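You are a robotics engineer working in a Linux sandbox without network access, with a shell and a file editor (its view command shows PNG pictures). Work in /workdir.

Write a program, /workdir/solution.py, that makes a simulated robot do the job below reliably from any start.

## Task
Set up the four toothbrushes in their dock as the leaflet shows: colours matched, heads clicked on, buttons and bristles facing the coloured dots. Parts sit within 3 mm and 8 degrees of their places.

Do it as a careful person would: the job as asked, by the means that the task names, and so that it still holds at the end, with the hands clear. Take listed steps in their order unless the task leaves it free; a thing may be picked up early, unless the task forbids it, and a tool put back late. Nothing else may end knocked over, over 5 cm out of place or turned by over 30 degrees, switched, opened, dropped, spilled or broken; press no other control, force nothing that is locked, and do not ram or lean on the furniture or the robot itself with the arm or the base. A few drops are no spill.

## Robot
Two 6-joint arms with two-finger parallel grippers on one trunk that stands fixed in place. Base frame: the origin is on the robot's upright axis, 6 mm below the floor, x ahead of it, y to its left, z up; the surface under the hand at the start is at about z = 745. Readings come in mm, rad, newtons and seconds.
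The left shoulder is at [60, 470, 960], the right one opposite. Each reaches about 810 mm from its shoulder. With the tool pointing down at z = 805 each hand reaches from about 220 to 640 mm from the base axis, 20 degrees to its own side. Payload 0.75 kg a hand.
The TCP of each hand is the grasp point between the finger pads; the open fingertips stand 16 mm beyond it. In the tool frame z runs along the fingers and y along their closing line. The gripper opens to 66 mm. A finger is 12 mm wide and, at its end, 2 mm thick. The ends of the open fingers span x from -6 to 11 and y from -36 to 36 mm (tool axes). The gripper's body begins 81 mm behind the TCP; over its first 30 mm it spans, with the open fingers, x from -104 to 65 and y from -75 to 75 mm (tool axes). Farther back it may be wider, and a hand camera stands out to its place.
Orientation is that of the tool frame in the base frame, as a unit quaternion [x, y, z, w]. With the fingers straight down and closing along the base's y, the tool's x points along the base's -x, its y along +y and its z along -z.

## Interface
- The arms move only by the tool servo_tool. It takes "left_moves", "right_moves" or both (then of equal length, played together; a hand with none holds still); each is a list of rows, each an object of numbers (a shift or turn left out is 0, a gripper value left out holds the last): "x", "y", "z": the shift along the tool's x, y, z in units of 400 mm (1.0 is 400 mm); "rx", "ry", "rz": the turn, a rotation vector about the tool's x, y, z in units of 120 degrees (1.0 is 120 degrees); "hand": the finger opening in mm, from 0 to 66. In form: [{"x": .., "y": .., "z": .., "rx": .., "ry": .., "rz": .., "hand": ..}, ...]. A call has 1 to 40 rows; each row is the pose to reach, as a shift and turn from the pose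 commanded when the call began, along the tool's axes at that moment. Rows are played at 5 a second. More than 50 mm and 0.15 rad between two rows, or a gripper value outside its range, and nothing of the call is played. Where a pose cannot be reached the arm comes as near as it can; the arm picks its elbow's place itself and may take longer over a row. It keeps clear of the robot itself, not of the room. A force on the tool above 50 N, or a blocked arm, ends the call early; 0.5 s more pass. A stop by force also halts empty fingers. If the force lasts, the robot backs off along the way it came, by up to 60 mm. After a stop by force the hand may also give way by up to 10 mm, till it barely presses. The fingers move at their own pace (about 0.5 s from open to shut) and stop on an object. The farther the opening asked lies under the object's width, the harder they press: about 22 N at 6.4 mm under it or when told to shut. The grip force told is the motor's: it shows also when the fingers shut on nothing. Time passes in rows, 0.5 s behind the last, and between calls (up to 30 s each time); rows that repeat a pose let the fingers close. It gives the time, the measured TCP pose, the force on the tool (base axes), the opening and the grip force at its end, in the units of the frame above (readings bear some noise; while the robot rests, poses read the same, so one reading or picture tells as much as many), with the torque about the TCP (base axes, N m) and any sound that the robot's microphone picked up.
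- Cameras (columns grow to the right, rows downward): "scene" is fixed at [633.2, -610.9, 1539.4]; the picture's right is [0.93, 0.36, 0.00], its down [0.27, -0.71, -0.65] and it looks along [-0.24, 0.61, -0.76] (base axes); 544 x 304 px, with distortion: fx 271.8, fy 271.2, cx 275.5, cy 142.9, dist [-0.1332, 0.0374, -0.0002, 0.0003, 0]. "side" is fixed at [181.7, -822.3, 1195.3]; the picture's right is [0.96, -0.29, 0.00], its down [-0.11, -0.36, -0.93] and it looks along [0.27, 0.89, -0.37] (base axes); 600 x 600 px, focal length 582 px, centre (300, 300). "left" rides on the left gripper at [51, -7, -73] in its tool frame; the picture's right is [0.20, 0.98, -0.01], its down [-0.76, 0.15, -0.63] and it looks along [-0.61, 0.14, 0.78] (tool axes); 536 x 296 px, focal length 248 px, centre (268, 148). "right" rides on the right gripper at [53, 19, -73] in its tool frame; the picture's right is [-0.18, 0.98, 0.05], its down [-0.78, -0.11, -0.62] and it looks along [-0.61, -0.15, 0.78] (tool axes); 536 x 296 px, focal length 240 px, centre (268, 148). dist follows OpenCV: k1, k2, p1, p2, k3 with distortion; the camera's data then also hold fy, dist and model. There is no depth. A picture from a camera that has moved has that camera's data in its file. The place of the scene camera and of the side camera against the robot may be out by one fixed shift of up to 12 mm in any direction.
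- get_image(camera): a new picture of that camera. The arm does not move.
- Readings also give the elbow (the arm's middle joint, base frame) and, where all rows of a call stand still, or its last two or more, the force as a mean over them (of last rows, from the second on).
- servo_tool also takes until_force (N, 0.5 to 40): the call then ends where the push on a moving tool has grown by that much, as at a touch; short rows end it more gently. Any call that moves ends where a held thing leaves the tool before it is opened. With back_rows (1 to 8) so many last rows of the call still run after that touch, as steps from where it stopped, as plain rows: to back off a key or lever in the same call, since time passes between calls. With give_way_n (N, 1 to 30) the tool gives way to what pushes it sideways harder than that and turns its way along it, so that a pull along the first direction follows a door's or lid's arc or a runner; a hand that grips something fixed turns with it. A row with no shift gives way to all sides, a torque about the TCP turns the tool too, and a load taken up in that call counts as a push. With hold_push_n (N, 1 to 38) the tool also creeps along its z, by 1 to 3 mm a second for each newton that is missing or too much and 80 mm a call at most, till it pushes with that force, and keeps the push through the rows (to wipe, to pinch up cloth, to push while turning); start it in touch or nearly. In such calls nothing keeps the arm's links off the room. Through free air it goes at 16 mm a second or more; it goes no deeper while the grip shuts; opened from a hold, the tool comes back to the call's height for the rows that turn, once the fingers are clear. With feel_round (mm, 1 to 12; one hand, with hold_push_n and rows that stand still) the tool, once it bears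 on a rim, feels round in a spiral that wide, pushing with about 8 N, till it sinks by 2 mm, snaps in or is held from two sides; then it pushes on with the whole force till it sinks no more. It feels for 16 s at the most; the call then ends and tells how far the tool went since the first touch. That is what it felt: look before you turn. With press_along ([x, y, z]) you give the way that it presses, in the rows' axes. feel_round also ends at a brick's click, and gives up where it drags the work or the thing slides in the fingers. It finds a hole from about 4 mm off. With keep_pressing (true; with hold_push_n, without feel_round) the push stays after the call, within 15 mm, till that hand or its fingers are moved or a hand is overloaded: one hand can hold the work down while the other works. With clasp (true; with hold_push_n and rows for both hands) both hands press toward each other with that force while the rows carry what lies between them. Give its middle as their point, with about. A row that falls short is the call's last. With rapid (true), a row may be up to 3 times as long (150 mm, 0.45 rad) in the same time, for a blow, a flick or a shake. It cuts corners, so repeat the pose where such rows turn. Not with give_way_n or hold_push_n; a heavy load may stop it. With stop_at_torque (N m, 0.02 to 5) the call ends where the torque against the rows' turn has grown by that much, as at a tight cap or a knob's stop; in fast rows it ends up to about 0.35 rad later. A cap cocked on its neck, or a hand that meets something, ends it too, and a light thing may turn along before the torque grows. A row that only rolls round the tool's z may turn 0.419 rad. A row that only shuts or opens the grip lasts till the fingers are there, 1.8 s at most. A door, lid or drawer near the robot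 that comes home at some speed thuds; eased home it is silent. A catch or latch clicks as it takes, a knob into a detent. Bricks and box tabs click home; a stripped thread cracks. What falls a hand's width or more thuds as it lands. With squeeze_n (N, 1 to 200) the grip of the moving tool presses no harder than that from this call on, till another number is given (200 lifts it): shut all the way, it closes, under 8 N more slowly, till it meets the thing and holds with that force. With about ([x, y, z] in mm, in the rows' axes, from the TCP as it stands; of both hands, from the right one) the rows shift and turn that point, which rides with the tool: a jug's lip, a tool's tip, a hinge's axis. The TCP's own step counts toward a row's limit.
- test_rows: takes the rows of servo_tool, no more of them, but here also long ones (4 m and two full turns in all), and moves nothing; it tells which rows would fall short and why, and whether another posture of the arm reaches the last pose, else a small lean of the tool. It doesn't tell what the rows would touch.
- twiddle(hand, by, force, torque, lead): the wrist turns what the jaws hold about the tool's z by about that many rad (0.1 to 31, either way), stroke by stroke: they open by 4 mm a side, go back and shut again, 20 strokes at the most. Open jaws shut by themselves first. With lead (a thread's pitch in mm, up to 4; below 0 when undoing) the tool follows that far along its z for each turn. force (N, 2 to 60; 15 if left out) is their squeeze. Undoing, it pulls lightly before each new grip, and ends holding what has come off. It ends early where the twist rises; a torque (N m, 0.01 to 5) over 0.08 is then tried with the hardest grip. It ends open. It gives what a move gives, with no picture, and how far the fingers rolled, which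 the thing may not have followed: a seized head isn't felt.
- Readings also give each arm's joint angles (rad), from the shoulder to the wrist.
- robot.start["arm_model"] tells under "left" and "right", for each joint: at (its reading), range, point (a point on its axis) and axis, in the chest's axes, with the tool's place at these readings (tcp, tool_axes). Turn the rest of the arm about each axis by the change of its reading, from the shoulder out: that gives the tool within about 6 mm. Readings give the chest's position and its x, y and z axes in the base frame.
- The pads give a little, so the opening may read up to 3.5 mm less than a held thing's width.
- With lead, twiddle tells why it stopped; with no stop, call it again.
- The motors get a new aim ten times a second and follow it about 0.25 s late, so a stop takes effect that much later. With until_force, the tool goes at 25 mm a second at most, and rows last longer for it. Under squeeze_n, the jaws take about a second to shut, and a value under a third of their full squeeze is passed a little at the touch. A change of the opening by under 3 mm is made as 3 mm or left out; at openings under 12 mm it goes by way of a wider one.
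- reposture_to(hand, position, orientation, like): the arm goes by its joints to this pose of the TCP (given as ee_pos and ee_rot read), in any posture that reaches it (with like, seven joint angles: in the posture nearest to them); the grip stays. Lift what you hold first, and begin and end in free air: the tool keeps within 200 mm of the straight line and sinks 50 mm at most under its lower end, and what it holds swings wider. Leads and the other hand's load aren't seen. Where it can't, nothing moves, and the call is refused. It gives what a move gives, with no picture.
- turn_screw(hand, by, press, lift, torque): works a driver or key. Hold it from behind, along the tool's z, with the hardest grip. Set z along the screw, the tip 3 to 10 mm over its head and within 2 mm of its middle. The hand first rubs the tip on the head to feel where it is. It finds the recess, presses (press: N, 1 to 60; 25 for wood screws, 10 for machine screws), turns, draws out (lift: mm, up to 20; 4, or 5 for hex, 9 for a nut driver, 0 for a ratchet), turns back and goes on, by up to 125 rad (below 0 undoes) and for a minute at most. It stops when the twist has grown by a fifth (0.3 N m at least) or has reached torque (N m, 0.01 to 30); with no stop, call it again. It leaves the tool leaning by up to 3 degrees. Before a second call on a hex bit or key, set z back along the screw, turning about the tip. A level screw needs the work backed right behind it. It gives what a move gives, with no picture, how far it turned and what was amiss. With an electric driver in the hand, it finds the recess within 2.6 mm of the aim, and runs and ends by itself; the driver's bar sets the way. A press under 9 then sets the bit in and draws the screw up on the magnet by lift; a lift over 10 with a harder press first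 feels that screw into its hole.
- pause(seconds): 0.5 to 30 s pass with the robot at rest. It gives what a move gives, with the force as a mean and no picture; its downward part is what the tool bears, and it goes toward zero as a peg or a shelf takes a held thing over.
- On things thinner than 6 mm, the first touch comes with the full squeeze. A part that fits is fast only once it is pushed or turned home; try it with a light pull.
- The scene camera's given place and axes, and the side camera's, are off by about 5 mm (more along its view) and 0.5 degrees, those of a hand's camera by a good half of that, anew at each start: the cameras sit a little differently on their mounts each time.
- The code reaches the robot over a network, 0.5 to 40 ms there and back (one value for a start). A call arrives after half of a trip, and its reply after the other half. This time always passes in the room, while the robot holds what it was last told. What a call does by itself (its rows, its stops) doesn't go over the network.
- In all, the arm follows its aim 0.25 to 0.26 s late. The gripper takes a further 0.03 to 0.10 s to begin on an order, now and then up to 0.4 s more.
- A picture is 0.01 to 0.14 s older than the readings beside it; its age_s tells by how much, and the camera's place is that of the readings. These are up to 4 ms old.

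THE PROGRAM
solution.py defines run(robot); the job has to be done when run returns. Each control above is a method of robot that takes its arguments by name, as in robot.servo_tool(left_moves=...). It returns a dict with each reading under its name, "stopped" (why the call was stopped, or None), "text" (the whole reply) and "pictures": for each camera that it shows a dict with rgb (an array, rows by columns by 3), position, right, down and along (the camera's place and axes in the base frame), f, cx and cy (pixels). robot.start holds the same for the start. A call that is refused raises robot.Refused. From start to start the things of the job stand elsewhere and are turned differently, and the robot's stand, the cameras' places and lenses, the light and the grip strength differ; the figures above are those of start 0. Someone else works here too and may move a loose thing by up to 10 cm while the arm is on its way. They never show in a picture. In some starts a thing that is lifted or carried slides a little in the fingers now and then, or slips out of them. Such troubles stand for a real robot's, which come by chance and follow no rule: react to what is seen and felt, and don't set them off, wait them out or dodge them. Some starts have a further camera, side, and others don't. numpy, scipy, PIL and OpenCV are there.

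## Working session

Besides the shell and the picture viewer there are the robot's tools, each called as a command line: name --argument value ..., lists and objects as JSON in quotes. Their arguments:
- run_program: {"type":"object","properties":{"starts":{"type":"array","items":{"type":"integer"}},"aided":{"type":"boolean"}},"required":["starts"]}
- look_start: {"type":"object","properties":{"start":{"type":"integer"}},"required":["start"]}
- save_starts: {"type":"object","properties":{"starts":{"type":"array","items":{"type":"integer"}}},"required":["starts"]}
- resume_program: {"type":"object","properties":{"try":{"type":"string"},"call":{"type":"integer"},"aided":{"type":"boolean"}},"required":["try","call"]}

Start 0 reads:
t: 0.0
left_ee_pos: [331.7, 124.7, 1029.7]
left_ee_rot: [0.0, 1.0, 0.005, -0.003]
left_force: [0.0, 1.0, -1.5]
left_ft_torque: [0.0, -0.01, 0.02]
left_gripper_width: 66.1
left_finger_force: 0.0
left_joint angles: [0.904, 0.286, 0.0, 1.29, 0.0, 1.58, 0.904]
left_elbow: [148.2, 358.0, 1231.1]
right_ee_pos: [337.7, -105.5, 996.2]
right_ee_rot: [-0.001, 1.0, -0.004, -0.005]
right_force: [-0.1, -0.6, 0.5]
right_ft_torque: [0.03, -0.01, -0.01]
right_gripper_width: 66.1
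right_finger_force: 0.0
right_joint angles: [0.918, 0.361, 0.0, 1.29, 0.003, 1.504, 0.916]
right_elbow: [158.1, -342.1, 1220.1]
chest position: [0.0, 0.0, 960.0]
chest axes: [[1.0, 0.0, 0.0], [0.0, 1.0, 0.0], [0.0, 0.0, 1.0]]
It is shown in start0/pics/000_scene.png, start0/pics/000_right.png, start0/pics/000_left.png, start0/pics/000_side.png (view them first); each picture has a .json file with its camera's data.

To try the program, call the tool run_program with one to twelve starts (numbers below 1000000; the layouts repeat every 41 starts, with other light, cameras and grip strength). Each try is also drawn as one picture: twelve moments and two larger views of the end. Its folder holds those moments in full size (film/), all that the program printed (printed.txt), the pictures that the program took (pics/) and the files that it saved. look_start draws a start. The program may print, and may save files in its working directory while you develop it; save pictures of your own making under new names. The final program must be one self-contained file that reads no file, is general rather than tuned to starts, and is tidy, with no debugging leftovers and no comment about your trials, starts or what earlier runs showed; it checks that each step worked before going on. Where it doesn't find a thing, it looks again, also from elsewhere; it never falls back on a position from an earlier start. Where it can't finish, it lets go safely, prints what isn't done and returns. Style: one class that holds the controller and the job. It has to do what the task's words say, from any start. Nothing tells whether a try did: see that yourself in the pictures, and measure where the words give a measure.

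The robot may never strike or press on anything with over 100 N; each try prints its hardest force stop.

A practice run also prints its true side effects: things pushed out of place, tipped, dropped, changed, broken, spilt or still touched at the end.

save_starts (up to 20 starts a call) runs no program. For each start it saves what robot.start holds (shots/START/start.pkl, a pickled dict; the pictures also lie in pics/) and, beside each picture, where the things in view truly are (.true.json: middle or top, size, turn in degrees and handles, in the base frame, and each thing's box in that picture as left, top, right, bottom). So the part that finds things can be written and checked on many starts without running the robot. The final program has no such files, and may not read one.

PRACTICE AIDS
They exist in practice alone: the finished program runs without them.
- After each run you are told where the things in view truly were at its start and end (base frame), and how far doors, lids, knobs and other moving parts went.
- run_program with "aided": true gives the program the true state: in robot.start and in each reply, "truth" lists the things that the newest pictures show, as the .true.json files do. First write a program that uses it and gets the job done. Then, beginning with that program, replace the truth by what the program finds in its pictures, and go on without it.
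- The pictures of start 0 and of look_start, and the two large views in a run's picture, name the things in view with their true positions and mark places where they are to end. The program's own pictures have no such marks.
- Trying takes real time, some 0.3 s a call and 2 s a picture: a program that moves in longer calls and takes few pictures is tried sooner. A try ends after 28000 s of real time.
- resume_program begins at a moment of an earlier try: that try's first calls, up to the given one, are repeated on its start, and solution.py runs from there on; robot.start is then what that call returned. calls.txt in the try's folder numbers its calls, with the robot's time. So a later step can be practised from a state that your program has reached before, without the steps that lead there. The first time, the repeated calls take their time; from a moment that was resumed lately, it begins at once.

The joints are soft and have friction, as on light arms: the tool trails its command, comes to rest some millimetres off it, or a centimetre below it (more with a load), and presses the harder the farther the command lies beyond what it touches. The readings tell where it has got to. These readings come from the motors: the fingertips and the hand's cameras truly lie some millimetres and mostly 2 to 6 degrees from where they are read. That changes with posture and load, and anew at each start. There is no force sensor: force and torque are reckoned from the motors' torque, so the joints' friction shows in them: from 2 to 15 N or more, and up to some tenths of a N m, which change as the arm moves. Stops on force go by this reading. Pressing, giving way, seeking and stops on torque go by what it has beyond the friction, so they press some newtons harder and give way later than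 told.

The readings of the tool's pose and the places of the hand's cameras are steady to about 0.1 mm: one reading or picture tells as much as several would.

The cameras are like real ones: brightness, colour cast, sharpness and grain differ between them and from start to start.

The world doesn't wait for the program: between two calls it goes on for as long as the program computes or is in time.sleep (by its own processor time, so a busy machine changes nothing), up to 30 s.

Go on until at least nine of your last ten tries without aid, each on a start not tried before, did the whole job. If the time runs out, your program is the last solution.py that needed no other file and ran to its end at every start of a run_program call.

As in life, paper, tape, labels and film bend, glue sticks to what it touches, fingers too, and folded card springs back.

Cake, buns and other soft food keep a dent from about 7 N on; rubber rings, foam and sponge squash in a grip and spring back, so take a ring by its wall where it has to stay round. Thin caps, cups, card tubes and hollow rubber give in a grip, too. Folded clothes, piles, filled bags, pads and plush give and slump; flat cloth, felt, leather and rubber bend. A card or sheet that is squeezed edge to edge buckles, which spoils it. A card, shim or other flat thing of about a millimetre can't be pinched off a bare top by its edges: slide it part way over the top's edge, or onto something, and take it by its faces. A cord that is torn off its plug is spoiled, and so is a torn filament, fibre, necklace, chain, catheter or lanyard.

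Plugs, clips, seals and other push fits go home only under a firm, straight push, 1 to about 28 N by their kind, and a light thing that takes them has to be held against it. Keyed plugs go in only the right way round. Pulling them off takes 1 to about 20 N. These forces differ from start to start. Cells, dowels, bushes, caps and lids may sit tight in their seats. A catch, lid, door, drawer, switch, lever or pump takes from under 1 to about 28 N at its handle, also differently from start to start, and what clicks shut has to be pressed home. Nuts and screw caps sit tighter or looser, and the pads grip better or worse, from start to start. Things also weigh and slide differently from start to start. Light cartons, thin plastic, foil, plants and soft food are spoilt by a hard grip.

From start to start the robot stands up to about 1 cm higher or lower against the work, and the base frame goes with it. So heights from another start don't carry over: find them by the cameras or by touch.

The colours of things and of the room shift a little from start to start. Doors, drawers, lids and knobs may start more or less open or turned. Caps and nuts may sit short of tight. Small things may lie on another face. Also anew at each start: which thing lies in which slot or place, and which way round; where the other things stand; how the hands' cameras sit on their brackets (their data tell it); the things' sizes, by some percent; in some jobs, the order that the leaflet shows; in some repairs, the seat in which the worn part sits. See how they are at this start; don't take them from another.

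```bash
cd /workdir; ls -laR . | head -50; cat start0/pics/*.json; nproc; free -g; python3 -c "import cv2, scipy, numpy; print(cv2.__version__, scipy.__version__, numpy.__version__)"; pip list 2>/dev/null
```

```text
.:
total 16
drwxr-xr-x  4 agent agent 4096 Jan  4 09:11 .
drwxr-xr-x 22 root  root  4096 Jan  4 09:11 ..
drwxr-xr-x  2 agent agent 4096 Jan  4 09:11 pics
drwxr-xr-x  3 agent agent 4096 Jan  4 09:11 start0

./pics:
total 8
drwxr-xr-x 2 agent agent 4096 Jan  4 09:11 .
drwxr-xr-x 4 agent agent 4096 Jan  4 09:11 ..

./start0:
total 12
drwxr-xr-x 3 agent agent 4096 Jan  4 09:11 .
drwxr-xr-x 4 agent agent 4096 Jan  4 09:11 ..
drwxr-xr-x 2 agent agent 4096 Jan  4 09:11 pics

./start0/pics:
total 1232
drwxr-xr-x 2 agent agent   4096 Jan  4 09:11 .
drwxr-xr-x 3 agent agent   4096 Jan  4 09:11 ..
-rw-r--r-- 1 agent agent    195 Jan  1  1970 000_left.json
-rw-r--r-- 1 agent agent 241493 Jan  1  1970 000_left.png
-rw-r--r-- 1 agent agent    197 Jan  1  1970 000_right.json
-rw-r--r-- 1 agent agent 230110 Jan  1  1970 000_right.png
-rw-r--r-- 1 agent agent    273 Jan  1  1970 000_scene.json
-rw-r--r-- 1 agent agent 263948 Jan  1  1970 000_scene.png
-rw-r--r-- 1 agent agent    196 Jan  1  1970 000_side.json
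-rw-r--r-- 1 agent agent 494813 Jan  1  1970 000_side.png
{"position": [280.5, 116.1, 1102.3], "right": [-0.2038, 0.9787, 0.0224], "down": [0.7691, 0.1459, 0.6223], "along": [0.6058, 0.144, -0.7825], "f": 248.3, "cx": 268.0, "cy": 148.0, "age_s": 0.103}{"position": [284.0, -86.2, 1068.5], "right": [0.1771, 0.9824, -0.0592], "down": [0.7825, -0.104, 0.6138], "along": [0.5969, -0.1551, -0.7872], "f": 240.5, "cx": 268.0, "cy": 148.0, "age_s": 0.089}{"position": [633.2, -610.9, 1539.4], "right": [0.9326, 0.361, 0.0], "down": [0.2733, -0.7059, -0.6535], "along": [-0.2359, 0.6094, -0.7569], "f": 271.8, "cx": 275.5, "cy": 142.9, "fy": 271.2, "dist": [-0.1332, 0.0374, -0.0002, 0.0003, 0], "model": "radial", "age_s": 0.08}{"position": [181.7, -822.3, 1195.3], "right": [0.9584, -0.2854, 0.0], "down": [-0.1057, -0.3551, -0.9288], "along": [0.265, 0.8902, -0.3705], "f": 581.5, "cx": 300.0, "cy": 300.0, "age_s": 0.106}2
               total        used        free      shared  buff/cache   available
Mem:               3           0           3           0           0           3
Swap:              0           0           0
4.12.0 1.16.1 2.3.5
```

View /workdir/start0/pics/000_scene.png

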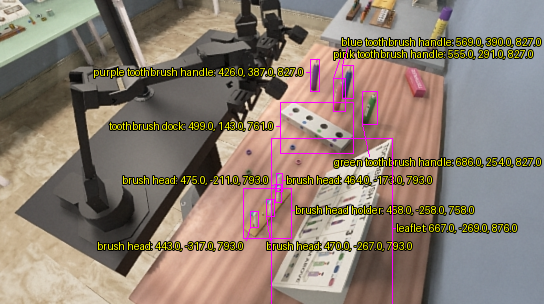

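View /workdir/start0/pics/000_right.png

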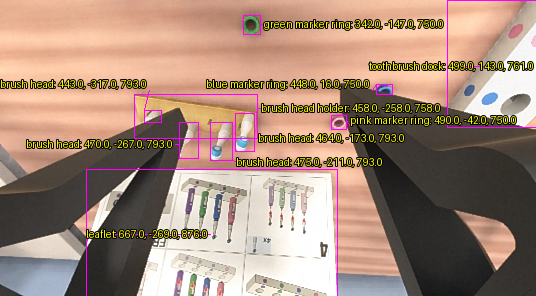

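View /workdir/start0/pics/000_left.png

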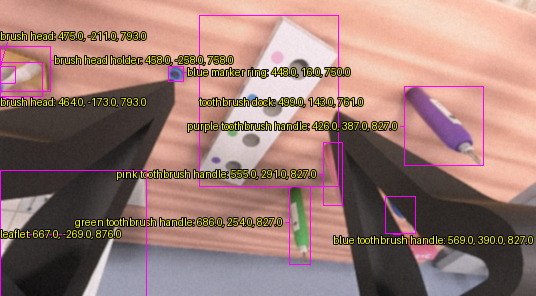

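View /workdir/start0/pics/000_side.png

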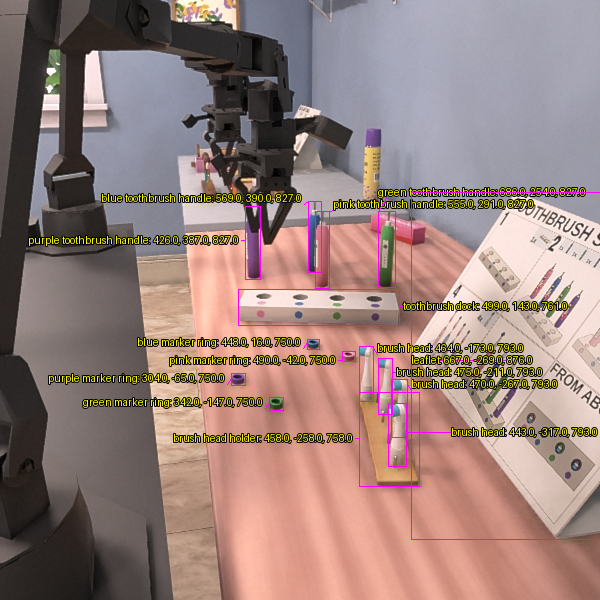

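save_starts --starts '[0,1,2,3,4,5,6,7,8,9,10,11,12,13,14,15,16,17,18,19]'

```text
shots/0: start.pkl, pics/000_scene.true.json, pics/000_right.true.json, pics/000_left.true.json, pics/000_side.true.json
shots/1: start.pkl, pics/000_scene.true.json, pics/000_right.true.json, pics/000_left.true.json, pics/000_side.true.json
shots/2: start.pkl, pics/000_scene.true.json, pics/000_right.true.json, pics/000_left.true.json, pics/000_side.true.json
shots/3: start.pkl, pics/000_scene.true.json, pics/000_right.true.json, pics/000_left.true.json, pics/000_side.true.json
shots/4: start.pkl, pics/000_scene.true.json, pics/000_right.true.json, pics/000_left.true.json, pics/000_side.true.json
shots/5: start.pkl, pics/000_scene.true.json, pics/000_right.true.json, pics/000_left.true.json, pics/000_side.true.json
shots/6: start.pkl, pics/000_scene.true.json, pics/000_right.true.json, pics/000_left.true.json, pics/000_side.true.json
shots/7: start.pkl, pics/000_scene.true.json, pics/000_right.true.json, pics/000_left.true.json, pics/000_side.true.json
shots/8: start.pkl, pics/000_scene.true.json, pics/000_right.true.json, pics/000_left.true.json, pics/000_side.true.json
shots/9: start.pkl, pics/000_scene.true.json, pics/000_right.true.json, pics/000_left.true.json, pics/000_side.true.json
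shots/10: start.pkl, pics/000_scene.true.json, pics/000_right.true.json, pics/000_left.true.json, pics/000_side.true.json
shots/11: start.pkl, pics/000_scene.true.json, pics/000_right.true.json, pics/000_left.true.json, pics/000_side.true.json
shots/12: start.pkl, pics/000_scene.true.json, pics/000_right.true.json, pics/000_left.true.json, pics/000_side.true.json
shots/13: start.pkl, pics/000_scene.true.json, pics/000_right.true.json, pics/000_left.true.json, pics/000_side.true.json
shots/14: start.pkl, pics/000_scene.true.json, pics/000_right.true.json, pics/000_left.true.json, pics/000_side.true.json
shots/15: start.pkl, pics/000_scene.true.json, pics/000_right.true.json, pics/000_left.true.json, pics/000_side.true.json
shots/16: start.pkl, pics/000_scene.true.json, pics/000_right.true.json, pics/000_left.true.json, pics/000_side.true.json
shots/17: start.pkl, pics/000_scene.true.json, pics/000_right.true.json, pics/000_left.true.json, pics/000_side.true.json
shots/18: start.pkl, pics/000_scene.true.json, pics/000_right.true.json, pics/000_left.true.json, pics/000_side.true.json
shots/19: start.pkl, pics/000_scene.true.json, pics/000_right.true.json, pics/000_left.true.json, pics/000_side.true.json
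```

```bash
cd /workdir; ls -R shots/0 | head -30; cat shots/0/pics/000_side.true.json; echo; python3 -c "
import pickle
s=pickle.load(open('shots/0/start.pkl','rb'))
for k,v in s.items():
    if k=='pictures':
        for c,p in v.items(): print(c,{a:(b.shape if a=='rgb' else b) for a,b in p.items()})
    else: print(k,v)
"
```

```text
shots/0:
pics
start.pkl

shots/0/pics:
000_left.json
000_left.png
000_left.true.json
000_right.json
000_right.png
000_right.true.json
000_scene.json
000_scene.png
000_scene.true.json
000_side.json
000_side.png
000_side.true.json
{"time_s": 0.0, "things": [{"name": "toothbrush dock", "centre": [499.0, 143.0, 761.0], "size": [293.0, 85.0, 32.0], "yaw": -20.0, "tilt": 0, "foot_top_z": [745.0, 777.0], "box": [238, 289, 399, 325]}, {"name": "pink toothbrush handle", "centre": [555.0, 291.0, 827.0], "size": [29.0, 29.0, 163.0], "yaw": -79.0, "tilt": 0, "foot_top_z": [745.0, 909.0], "box": [315, 211, 329, 288]}, {"name": "pink marker ring", "centre": [490.0, -42.0, 750.0], "size": [20.0, 20.0, 9.0], "yaw": 126.0, "tilt": 0, "foot_top_z": [745.0, 755.0], "box": [342, 351, 355, 361]}, {"name": "blue toothbrush handle", "centre": [569.0, 390.0, 827.0], "size": [29.0, 29.0, 163.0], "yaw": -140.0, "tilt": 0, "foot_top_z": [745.0, 909.0], "box": [308, 201, 321, 272]}, {"name": "blue marker ring", "centre": [448.0, 16.0, 750.0], "size": [20.0, 20.0, 9.0], "yaw": 141.0, "tilt": 0, "foot_top_z": [745.0, 755.0], "box": [307, 339, 319, 349]}, {"name": "green toothbrush handle", "centre": [686.0, 254.0, 827.0], "size": [29.0, 29.0, 163.0], "yaw": -40.0, "tilt": 0, "foot_top_z": [745.0, 909.0], "box": [378, 211, 395, 287]}, {"name": "green marker ring", "centre": [342.0, -147.0, 750.0], "size": [20.0, 20.0, 9.0], "yaw": 136.0, "tilt": 0, "foot_top_z": [745.0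, 755.0], "box": [269, 397, 283, 410]}, {"name": "purple toothbrush handle", "centre": [426.0, 387.0, 827.0], "size": [29.0, 29.0, 163.0], "yaw": -93.0, "tilt": 0, "foot_top_z": [745.0, 909.0], "box": [245, 206, 260, 279]}, {"name": "purple marker ring", "centre": [304.0, -65.0, 750.0], "size": [20.0, 20.0, 9.0], "yaw": -51.0, "tilt": 0, "foot_top_z": [745.0, 755.0], "box": [231, 373, 245, 385]}, {"name": "brush head", "centre": [464.0, -173.0, 793.0], "size": [15.0, 20.0, 79.0], "yaw": -123.0, "tilt": 0, "foot_top_z": [754.0, 833.0], "box": [359, 346, 373, 401]}, {"name": "brush head", "centre": [475.0, -211.0, 793.0], "size": [15.0, 20.0, 79.0], "yaw": -116.0, "tilt": 0, "foot_top_z": [754.0, 833.0], "box": [378, 358, 392, 414]}, {"name": "brush head", "centre": [470.0, -267.0, 793.0], "size": [15.0, 20.0, 79.0], "yaw": -95.0, "tilt": 0, "foot_top_z": [754.0, 833.0], "box": [391, 379, 407, 437]}, {"name": "brush head", "centre": [443.0, -317.0, 793.0], "size": [15.0, 20.0, 79.0], "yaw": -86.0, "tilt": 0, "foot_top_z": [754.0, 833.0], "box": [388, 403, 406, 466]}, {"name": "brush head holder", "centre": [458.0, -258.0, 758.0], "size": [187.0, 47.0, 25.0], "yaw": -105.0, "tilt": 0, "foot_top_z": [745.0, 770.0], "box": [359, 392, 419, 486]}, {"name": "leaflet", "centre": [667.0, -269.0, 876.0], "size": [415.0, 190.0, 262.0], "yaw": -96.0, "tilt": 0, "foot_top_z": [745.0, 1007.0], "box": [411, 192, 600, 539]}]}
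stopped None
text t: 0.0
left_ee_pos: [331.7, 124.7, 1029.7]
left_ee_rot: [0.0, 1.0, 0.005, -0.003]
left_force: [0.0, 1.0, -1.5]
left_ft_torque: [0.0, -0.01, 0.02]
left_gripper_width: 66.1
left_finger_force: 0.0
left_joint angles: [0.904, 0.286, 0.0, 1.29, 0.0, 1.58, 0.904]
left_elbow: [148.2, 358.0, 1231.1]
right_ee_pos: [337.7, -105.5, 996.2]
right_ee_rot: [-0.001, 1.0, -0.004, -0.005]
right_force: [-0.1, -0.6, 0.5]
right_ft_torque: [0.03, -0.01, -0.01]
right_gripper_width: 66.1
right_finger_force: 0.0
right_joint angles: [0.918, 0.361, 0.0, 1.29, 0.003, 1.504, 0.916]
right_elbow: [158.1, -342.1, 1220.1]
chest position: [0.0, 0.0, 960.0]
chest axes: [[1.0, 0.0, 0.0], [0.0, 1.0, 0.0], [0.0, 0.0, 1.0]]
t 0.0
left_ee_pos [331.7, 124.7, 1029.7]
left_ee_rot [0.0, 1.0, 0.005, -0.003]
left_force [0.0, 1.0, -1.5]
left_ft_torque [0.0, -0.01, 0.02]
left_gripper_width 66.1
left_finger_force 0.0
left_joint angles [0.904, 0.286, 0.0, 1.29, 0.0, 1.58, 0.904]
left_elbow [148.2, 358.0, 1231.1]
right_ee_pos [337.7, -105.5, 996.2]
right_ee_rot [-0.001, 1.0, -0.004, -0.005]
right_force [-0.1, -0.6, 0.5]
right_ft_torque [0.03, -0.01, -0.01]
right_gripper_width 66.1
right_finger_force 0.0
right_joint angles [0.918, 0.361, 0.0, 1.29, 0.003, 1.504, 0.916]
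right_elbow [158.1, -342.1, 1220.1]
chest position [0.0, 0.0, 960.0]
chest axes [[1.0, 0.0, 0.0], [0.0, 1.0, 0.0], [0.0, 0.0, 1.0]]
scene {'position': array([ 633.2, -610.9, 1539.4]), 'right': array([0.9326, 0.361 , 0.    ]), 'down': array([ 0.2733, -0.7059, -0.6535]), 'along': array([-0.2359,  0.6094, -0.7569]), 'f': 271.8, 'cx': 275.5, 'cy': 142.9, 'fy': 271.2, 'dist': array([-0.1332,  0.0374, -0.0002,  0.0003,  0.    ]), 'model': 'radial', 'age_s': 0.08, 'rgb': (304, 544, 3)}
right {'position': array([ 284. ,  -86.2, 1068.5]), 'right': array([ 0.1771,  0.9824, -0.0592]), 'down': array([ 0.7825, -0.104 ,  0.6138]), 'along': array([ 0.5969, -0.1551, -0.7872]), 'f': 240.5, 'cx': 268.0, 'cy': 148.0, 'age_s': 0.089, 'rgb': (296, 536, 3)}
left {'position': array([ 280.5,  116.1, 1102.3]), 'right': array([-0.2038,  0.9787,  0.0224]), 'down': array([0.7691, 0.1459, 0.6223]), 'along': array([ 0.6058,  0.144 , -0.7825]), 'f': 248.3, 'cx': 268.0, 'cy': 148.0, 'age_s': 0.103, 'rgb': (296, 536, 3)}
side {'position': array([ 181.7, -822.3, 1195.3]), 'right': array([ 0.9584, -0.2854,  0.    ]), 'down': array([-0.1057, -0.3551, -0.9288]), 'along': array([ 0.265 ,  0.8902, -0.3705]), 'f': 581.5, 'cx': 300.0, 'cy': 300.0, 'age_s': 0.106, 'rgb': (600, 600, 3)}
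arm_model {'left': {'at': [0.90408, 0.28693, 0.0, 1.2891, 0.00035, 1.579, 0.90321], 'range': [[-3.05433, 3.05433], [-1.81514, 1.22173], [0.0, 0.0], [0.03491, 3.10669], [-3.05433, 3.05433], [-1.8326, 2.19911], [-3.05433, 3.05433]], 'point': [[60.0, 470.0, -48.0], [60.0, 470.0, 0.0], [60.0, 470.0, 0.0], [147.8, 358.4, 270.9], [271.5, 201.2, 269.8], [333.3, 122.7, 269.3], [332.5, 123.7, 164.6]], 'axis': [[0.0, 0.0, -1.0], [0.7858, 0.6184, 0.0], [0.0, 0.0, 0.0], [0.7858, 0.6184, 0.0], [-0.6184, 0.7858, 0.0052], [0.7858, 0.6184, -0.0003], [0.0085, -0.0103, 0.9999]], 'slides': [False, False, False, False, False, False, False], 'tcp': [331.7, 124.7, 69.6], 'tool_axes': [[-1.0, 0.0, 0.0077], [0.0001, 0.9999, 0.0103], [-0.0077, 0.0103, -0.9999]]}, 'right': {'at': [0.91839, 0.36093, 0.0, 1.2898, 0.00332, 1.50412, 0.91543], 'range': [[-3.05433, 3.05433], [-1.81514, 1.22173], [0.0, 0.0], [0.03491, 3.10669], [-3.05433, 3.05433], [-1.8326, 2.19911], [-3.05433, 3.05433]], 'point': [[60.0, -470.0, -48.1], [60.0, -470.0, 0.0], [60.0, -470.0, 0.0], [158.1, -341.6, 259.6], [279.2, -183.2, 243.7], [339.7, -103.9, 235.7], [338.6, -104.8, 131.0]], 'axis': [[0.0, 0.0, 1.0], [-0.7946, 0.6072, 0.0], [0.0, 0.0, 0.0], [-0.7946, 0.6072, 0.0], [0.6052, 0.792, -0.0797], [-0.7944, 0.6074, 0.0033], [-0.0106, -0.0084, -0.9999]], 'slides': [False, False, False, False, False, False, False], 'tcp': [337.7, -105.6, 36.0], 'tool_axes': [[-1.0, -0.0017, 0.0098], [-0.0018, 1.0, -0.0084], [-0.0098, -0.0084, -0.9999]]}}
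```

save_starts --starts '[20,21,22,23,24,25,26,27,28,29,30,31,32,33,34,35,36,37,38,39]'

```text
shots/20: start.pkl, pics/000_scene.true.json, pics/000_right.true.json, pics/000_left.true.json, pics/000_side.true.json
shots/21: start.pkl, pics/000_scene.true.json, pics/000_right.true.json, pics/000_left.true.json, pics/000_side.true.json
shots/22: start.pkl, pics/000_scene.true.json, pics/000_right.true.json, pics/000_left.true.json, pics/000_side.true.json
shots/23: start.pkl, pics/000_scene.true.json, pics/000_right.true.json, pics/000_left.true.json, pics/000_side.true.json
shots/24: start.pkl, pics/000_scene.true.json, pics/000_right.true.json, pics/000_left.true.json, pics/000_side.true.json
shots/25: start.pkl, pics/000_scene.true.json, pics/000_right.true.json, pics/000_left.true.json, pics/000_side.true.json
shots/26: start.pkl, pics/000_scene.true.json, pics/000_right.true.json, pics/000_left.true.json, pics/000_side.true.json
shots/27: start.pkl, pics/000_scene.true.json, pics/000_right.true.json, pics/000_left.true.json, pics/000_side.true.json
shots/28: start.pkl, pics/000_scene.true.json, pics/000_right.true.json, pics/000_left.true.json, pics/000_side.true.json
shots/29: start.pkl, pics/000_scene.true.json, pics/000_right.true.json, pics/000_left.true.json, pics/000_side.true.json
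shots/30: start.pkl, pics/000_scene.true.json, pics/000_right.true.json, pics/000_left.true.json, pics/000_side.true.json
shots/31: start.pkl, pics/000_scene.true.json, pics/000_right.true.json, pics/000_left.true.json, pics/000_side.true.json
shots/32: start.pkl, pics/000_scene.true.json, pics/000_right.true.json, pics/000_left.true.json, pics/000_side.true.json
shots/33: start.pkl, pics/000_scene.true.json, pics/000_right.true.json, pics/000_left.true.json, pics/000_side.true.json
shots/34: start.pkl, pics/000_scene.true.json, pics/000_right.true.json, pics/000_left.true.json, pics/000_side.true.json
shots/35: start.pkl, pics/000_scene.true.json, pics/000_right.true.json, pics/000_left.true.json, pics/000_side.true.json
shots/36: start.pkl, pics/000_scene.true.json, pics/000_right.true.json, pics/000_left.true.json, pics/000_side.true.json
shots/37: start.pkl, pics/000_scene.true.json, pics/000_right.true.json, pics/000_left.true.json, pics/000_side.true.json
shots/38: start.pkl, pics/000_scene.true.json, pics/000_right.true.json, pics/000_left.true.json, pics/000_side.true.json
shots/39: start.pkl, pics/000_scene.true.json, pics/000_right.true.json, pics/000_left.true.json, pics/000_side.true.json
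```

save_starts --starts '[40,41,42,43,44,45,46,47,48,49,50,51,52,53,54,55,56,57,58,59]'

```text
shots/40: start.pkl, pics/000_scene.true.json, pics/000_right.true.json, pics/000_left.true.json, pics/000_side.true.json
shots/41: start.pkl, pics/000_scene.true.json, pics/000_right.true.json, pics/000_left.true.json, pics/000_side.true.json
shots/42: start.pkl, pics/000_scene.true.json, pics/000_right.true.json, pics/000_left.true.json, pics/000_side.true.json
shots/43: start.pkl, pics/000_scene.true.json, pics/000_right.true.json, pics/000_left.true.json, pics/000_side.true.json
shots/44: start.pkl, pics/000_scene.true.json, pics/000_right.true.json, pics/000_left.true.json, pics/000_side.true.json
shots/45: start.pkl, pics/000_scene.true.json, pics/000_right.true.json, pics/000_left.true.json, pics/000_side.true.json
shots/46: start.pkl, pics/000_scene.true.json, pics/000_right.true.json, pics/000_left.true.json, pics/000_side.true.json
shots/47: start.pkl, pics/000_scene.true.json, pics/000_right.true.json, pics/000_left.true.json, pics/000_side.true.json
shots/48: start.pkl, pics/000_scene.true.json, pics/000_right.true.json, pics/000_left.true.json, pics/000_side.true.json
shots/49: start.pkl, pics/000_scene.true.json, pics/000_right.true.json, pics/000_left.true.json, pics/000_side.true.json
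shots/50: start.pkl, pics/000_scene.true.json, pics/000_right.true.json, pics/000_left.true.json, pics/000_side.true.json
shots/51: start.pkl, pics/000_scene.true.json, pics/000_right.true.json, pics/000_left.true.json, pics/000_side.true.json
shots/52: start.pkl, pics/000_scene.true.json, pics/000_right.true.json, pics/000_left.true.json, pics/000_side.true.json
shots/53: start.pkl, pics/000_scene.true.json, pics/000_right.true.json, pics/000_left.true.json, pics/000_side.true.json
shots/54: start.pkl, pics/000_scene.true.json, pics/000_right.true.json, pics/000_left.true.json, pics/000_side.true.json
shots/55: start.pkl, pics/000_scene.true.json, pics/000_right.true.json, pics/000_left.true.json, pics/000_side.true.json
shots/56: start.pkl, pics/000_scene.true.json, pics/000_right.true.json, pics/000_left.true.json, pics/000_side.true.json
shots/57: start.pkl, pics/000_scene.true.json, pics/000_right.true.json, pics/000_left.true.json, pics/000_side.true.json
shots/58: start.pkl, pics/000_scene.true.json, pics/000_right.true.json, pics/000_left.true.json, pics/000_side.true.json
shots/59: start.pkl, pics/000_scene.true.json, pics/000_right.true.json, pics/000_left.true.json, pics/000_side.true.json
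```

```bash
cd /workdir; mkdir -p tmp; cat > util.py <<'E'
import pickle, json, glob, numpy as np, cv2
from PIL import Image
def load(s): return pickle.load(open(f'/workdir/shots/{s}/start.pkl','rb'))
def truth(s):
    out=[]
    for f in glob.glob(f'/workdir/shots/{s}/pics/*.true.json'):
        for t in json.load(open(f))['things']:
            if not any(o['name']==t['name'] and o['centre']==t['centre'] for o in out): out.append(t)
    return out
def up(im,k,interp=cv2.INTER_CUBIC): return cv2.resize(im,None,fx=k,fy=k,interpolation=interp)
def save(name,im): Image.fromarray(np.ascontiguousarray(im).astype(np.uint8)).save('/workdir/tmp/'+name+'.png')
def grid(ims,n):
    h=max(i.shape[0] for i in ims); w=max(i.shape[1] for i in ims)
    r=(len(ims)+n-1)//n
    G=np.zeros((r*h,n*w,3),np.uint8)
    for k,i in enumerate(ims): G[k//n*h:k//n*h+i.shape[0],k%n*w:k%n*w+i.shape[1]]=i
    return G
E
python3 -c "
from util import *
s=load(0)
save('a',up(s['pictures']['side']['rgb'][150:600,180:],3))
save('b',up(s['pictures']['right']['rgb'][::-1,::-1],3))
save('c',grid([load(i)['pictures']['scene']['rgb'] for i in range(12)],3))
for i in range(41):
    T=truth(i)
    print(i, list(load(i)['pictures']), [ (t['name'][:9],t['centre'],t['yaw']) for t in T if t['name'] in('toothbrush dock','leaflet','brush head holder')])
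"
```

```text
0 ['scene', 'right', 'left', 'side'] [('toothbrus', [499.0, 143.0, 761.0], -20.0), ('brush hea', [458.0, -258.0, 758.0], -105.0), ('leaflet', [667.0, -269.0, 876.0], -96.0)]
1 ['scene', 'right', 'left', 'side'] [('toothbrus', [470.0, 208.0, 756.0], -164.0), ('brush hea', [405.0, -85.0, 754.0], -107.0)]
2 ['scene', 'right', 'left', 'side'] [('toothbrus', [377.0, 134.0, 756.0], -105.0), ('brush hea', [447.0, -111.0, 754.0], -57.0), ('leaflet', [706.0, 16.0, 873.0], -92.0)]
3 ['scene', 'right', 'left', 'side'] [('toothbrus', [468.0, 106.0, 751.0], 8.0), ('brush hea', [455.0, -105.0, 748.0], -80.0)]
4 ['scene', 'right', 'left', 'side'] [('toothbrus', [481.0, -92.0, 757.0], 63.0), ('brush hea', [479.0, -389.0, 754.0], -85.0), ('leaflet', [697.0, -350.0, 878.0], -92.0)]
5 ['scene', 'right', 'left', 'side'] [('toothbrus', [573.0, 43.0, 748.0], 176.0), ('brush hea', [436.0, -313.0, 747.0], -67.0)]
6 ['scene', 'right', 'left', 'side'] [('toothbrus', [447.0, 56.0, 756.0], 168.0), ('brush hea', [431.0, -142.0, 753.0], -75.0), ('leaflet', [741.0, -122.0, 869.0], -96.0)]
7 ['scene', 'right', 'left', 'side'] [('toothbrus', [426.0, 53.0, 762.0], -25.0), ('brush hea', [435.0, -175.0, 758.0], -96.0)]
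8 ['scene', 'right', 'left', 'side'] [('toothbrus', [563.0, 85.0, 748.0], -31.0), ('brush hea', [569.0, -224.0, 745.0], -89.0)]
9 ['scene', 'right', 'left', 'side'] [('toothbrus', [532.0, -37.0, 752.0], 13.0), ('brush hea', [564.0, -256.0, 749.0], -97.0), ('leaflet', [813.0, -226.0, 868.0], -87.0)]
10 ['scene', 'right', 'left', 'side'] [('toothbrus', [371.0, 70.0, 756.0], -128.0), ('brush hea', [401.0, -253.0, 753.0], -88.0), ('leaflet', [682.0, -195.0, 879.0], -93.0)]
11 ['scene', 'right', 'left', 'side'] [('toothbrus', [536.0, 50.0, 750.0], 21.0), ('brush hea', [586.0, -337.0, 746.0], -73.0), ('leaflet', [788.0, -269.0, 867.0], -80.0)]
12 ['scene', 'right', 'left', 'side'] [('toothbrus', [481.0, 64.0, 762.0], 53.0), ('brush hea', [447.0, -261.0, 758.0], -65.0), ('leaflet', [778.0, -166.0, 881.0], -94.0)]
13 ['scene', 'right', 'left', 'side'] [('toothbrus', [490.0, -41.0, 750.0], 36.0), ('brush hea', [450.0, -246.0, 746.0], -95.0), ('leaflet', [749.0, -226.0, 863.0], -104.0)]
14 ['scene', 'right', 'left', 'side'] [('toothbrus', [406.0, 95.0, 754.0], 102.0), ('brush hea', [458.0, -193.0, 752.0], -92.0)]
15 ['scene', 'right', 'left', 'side'] [('toothbrus', [505.0, 133.0, 764.0], 58.0), ('brush hea', [516.0, -180.0, 761.0], -111.0)]
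16 ['scene', 'right', 'left', 'side'] [('toothbrus', [479.0, 5.0, 757.0], 139.0), ('brush hea', [539.0, -270.0, 754.0], -107.0), ('leaflet', [779.0, -123.0, 874.0], -90.0)]
17 ['scene', 'right', 'left', 'side'] [('toothbrus', [503.0, -6.0, 758.0], -44.0), ('brush hea', [563.0, -260.0, 756.0], -66.0)]
18 ['scene', 'right', 'left', 'side'] [('toothbrus', [561.0, 71.0, 757.0], -20.0), ('brush hea', [497.0, -194.0, 756.0], -74.0)]
19 ['scene', 'right', 'left', 'side'] [('toothbrus', [553.0, 119.0, 748.0], 3.0), ('brush hea', [443.0, -296.0, 745.0], -67.0)]
20 ['scene', 'right', 'left', 'side'] [('toothbrus', [581.0, 24.0, 750.0], -177.0)]
21 ['scene', 'right', 'left', 'side'] [('toothbrus', [487.0, 63.0, 754.0], -161.0), ('brush hea', [630.0, -207.0, 752.0], -88.0)]
22 ['scene', 'right', 'left', 'side'] [('toothbrus', [448.0, 205.0, 765.0], -6.0), ('brush hea', [535.0, -227.0, 761.0], -88.0)]
23 ['scene', 'right', 'left', 'side'] [('toothbrus', [459.0, 0.0, 753.0], 105.0), ('brush hea', [530.0, -275.0, 748.0], -110.0)]
24 ['scene', 'right', 'left', 'side'] [('toothbrus', [410.0, 52.0, 763.0], -6.0), ('brush hea', [532.0, -183.0, 761.0], -64.0)]
25 ['scene', 'right', 'left', 'side'] [('toothbrus', [500.0, 69.0, 757.0], 160.0), ('brush hea', [420.0, -308.0, 754.0], -108.0)]
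26 ['scene', 'right', 'left', 'side'] [('toothbrus', [412.0, 194.0, 758.0], -173.0), ('brush hea', [456.0, -86.0, 754.0], -56.0), ('leaflet', [752.0, -103.0, 880.0], -91.0)]
27 ['scene', 'right', 'left', 'side'] [('toothbrus', [485.0, -192.0, 764.0], 1.0), ('brush hea', [414.0, -385.0, 761.0], -105.0)]
28 ['scene', 'right', 'left', 'side'] [('toothbrus', [426.0, 0.0, 756.0], -31.0), ('brush hea', [421.0, -212.0, 755.0], -79.0), ('leaflet', [759.0, -190.0, 878.0], -95.0)]
29 ['scene', 'right', 'left', 'side'] [('toothbrus', [599.0, 110.0, 756.0], 58.0)]
30 ['scene', 'right', 'left', 'side'] [('toothbrus', [439.0, 55.0, 750.0], -118.0), ('brush hea', [483.0, -342.0, 747.0], -70.0), ('leaflet', [747.0, -177.0, 862.0], -79.0)]
31 ['scene', 'right', 'left', 'side'] [('toothbrus', [616.0, 90.0, 759.0], -6.0), ('brush hea', [357.0, -125.0, 756.0], -90.0)]
32 ['scene', 'right', 'left', 'side'] [('toothbrus', [346.0, -51.0, 748.0], 79.0), ('brush hea', [451.0, -290.0, 746.0], -108.0)]
33 ['scene', 'right', 'left', 'side'] [('toothbrus', [418.0, -10.0, 763.0], 101.0), ('brush hea', [521.0, -327.0, 760.0], -94.0), ('leaflet', [713.0, -215.0, 879.0], -91.0)]
34 ['scene', 'right', 'left', 'side'] [('toothbrus', [490.0, -95.0, 764.0], 2.0), ('brush hea', [464.0, -373.0, 761.0], -100.0), ('leaflet', [778.0, -320.0, 872.0], -85.0)]
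35 ['scene', 'right', 'left', 'side'] [('toothbrus', [503.0, 77.0, 751.0], 34.0), ('brush hea', [473.0, -167.0, 747.0], -93.0)]
36 ['scene', 'right', 'left', 'side'] [('toothbrus', [562.0, 2.0, 755.0], -64.0), ('brush hea', [476.0, -324.0, 752.0], -103.0)]
37 ['scene', 'right', 'left', 'side'] [('toothbrus', [577.0, 154.0, 746.0], 9.0), ('brush hea', [476.0, -147.0, 744.0], -118.0)]
38 ['scene', 'right', 'left', 'side'] [('toothbrus', [371.0, 145.0, 753.0], 87.0), ('brush hea', [530.0, -231.0, 750.0], -116.0)]
39 ['scene', 'right', 'left', 'side'] [('toothbrus', [467.0, 185.0, 763.0], -92.0), ('brush hea', [565.0, -118.0, 759.0], -98.0)]
40 ['scene', 'right', 'left', 'side'] [('toothbrus', [391.0, -175.0, 747.0], 69.0), ('brush hea', [507.0, -331.0, 745.0], -106.0)]
```

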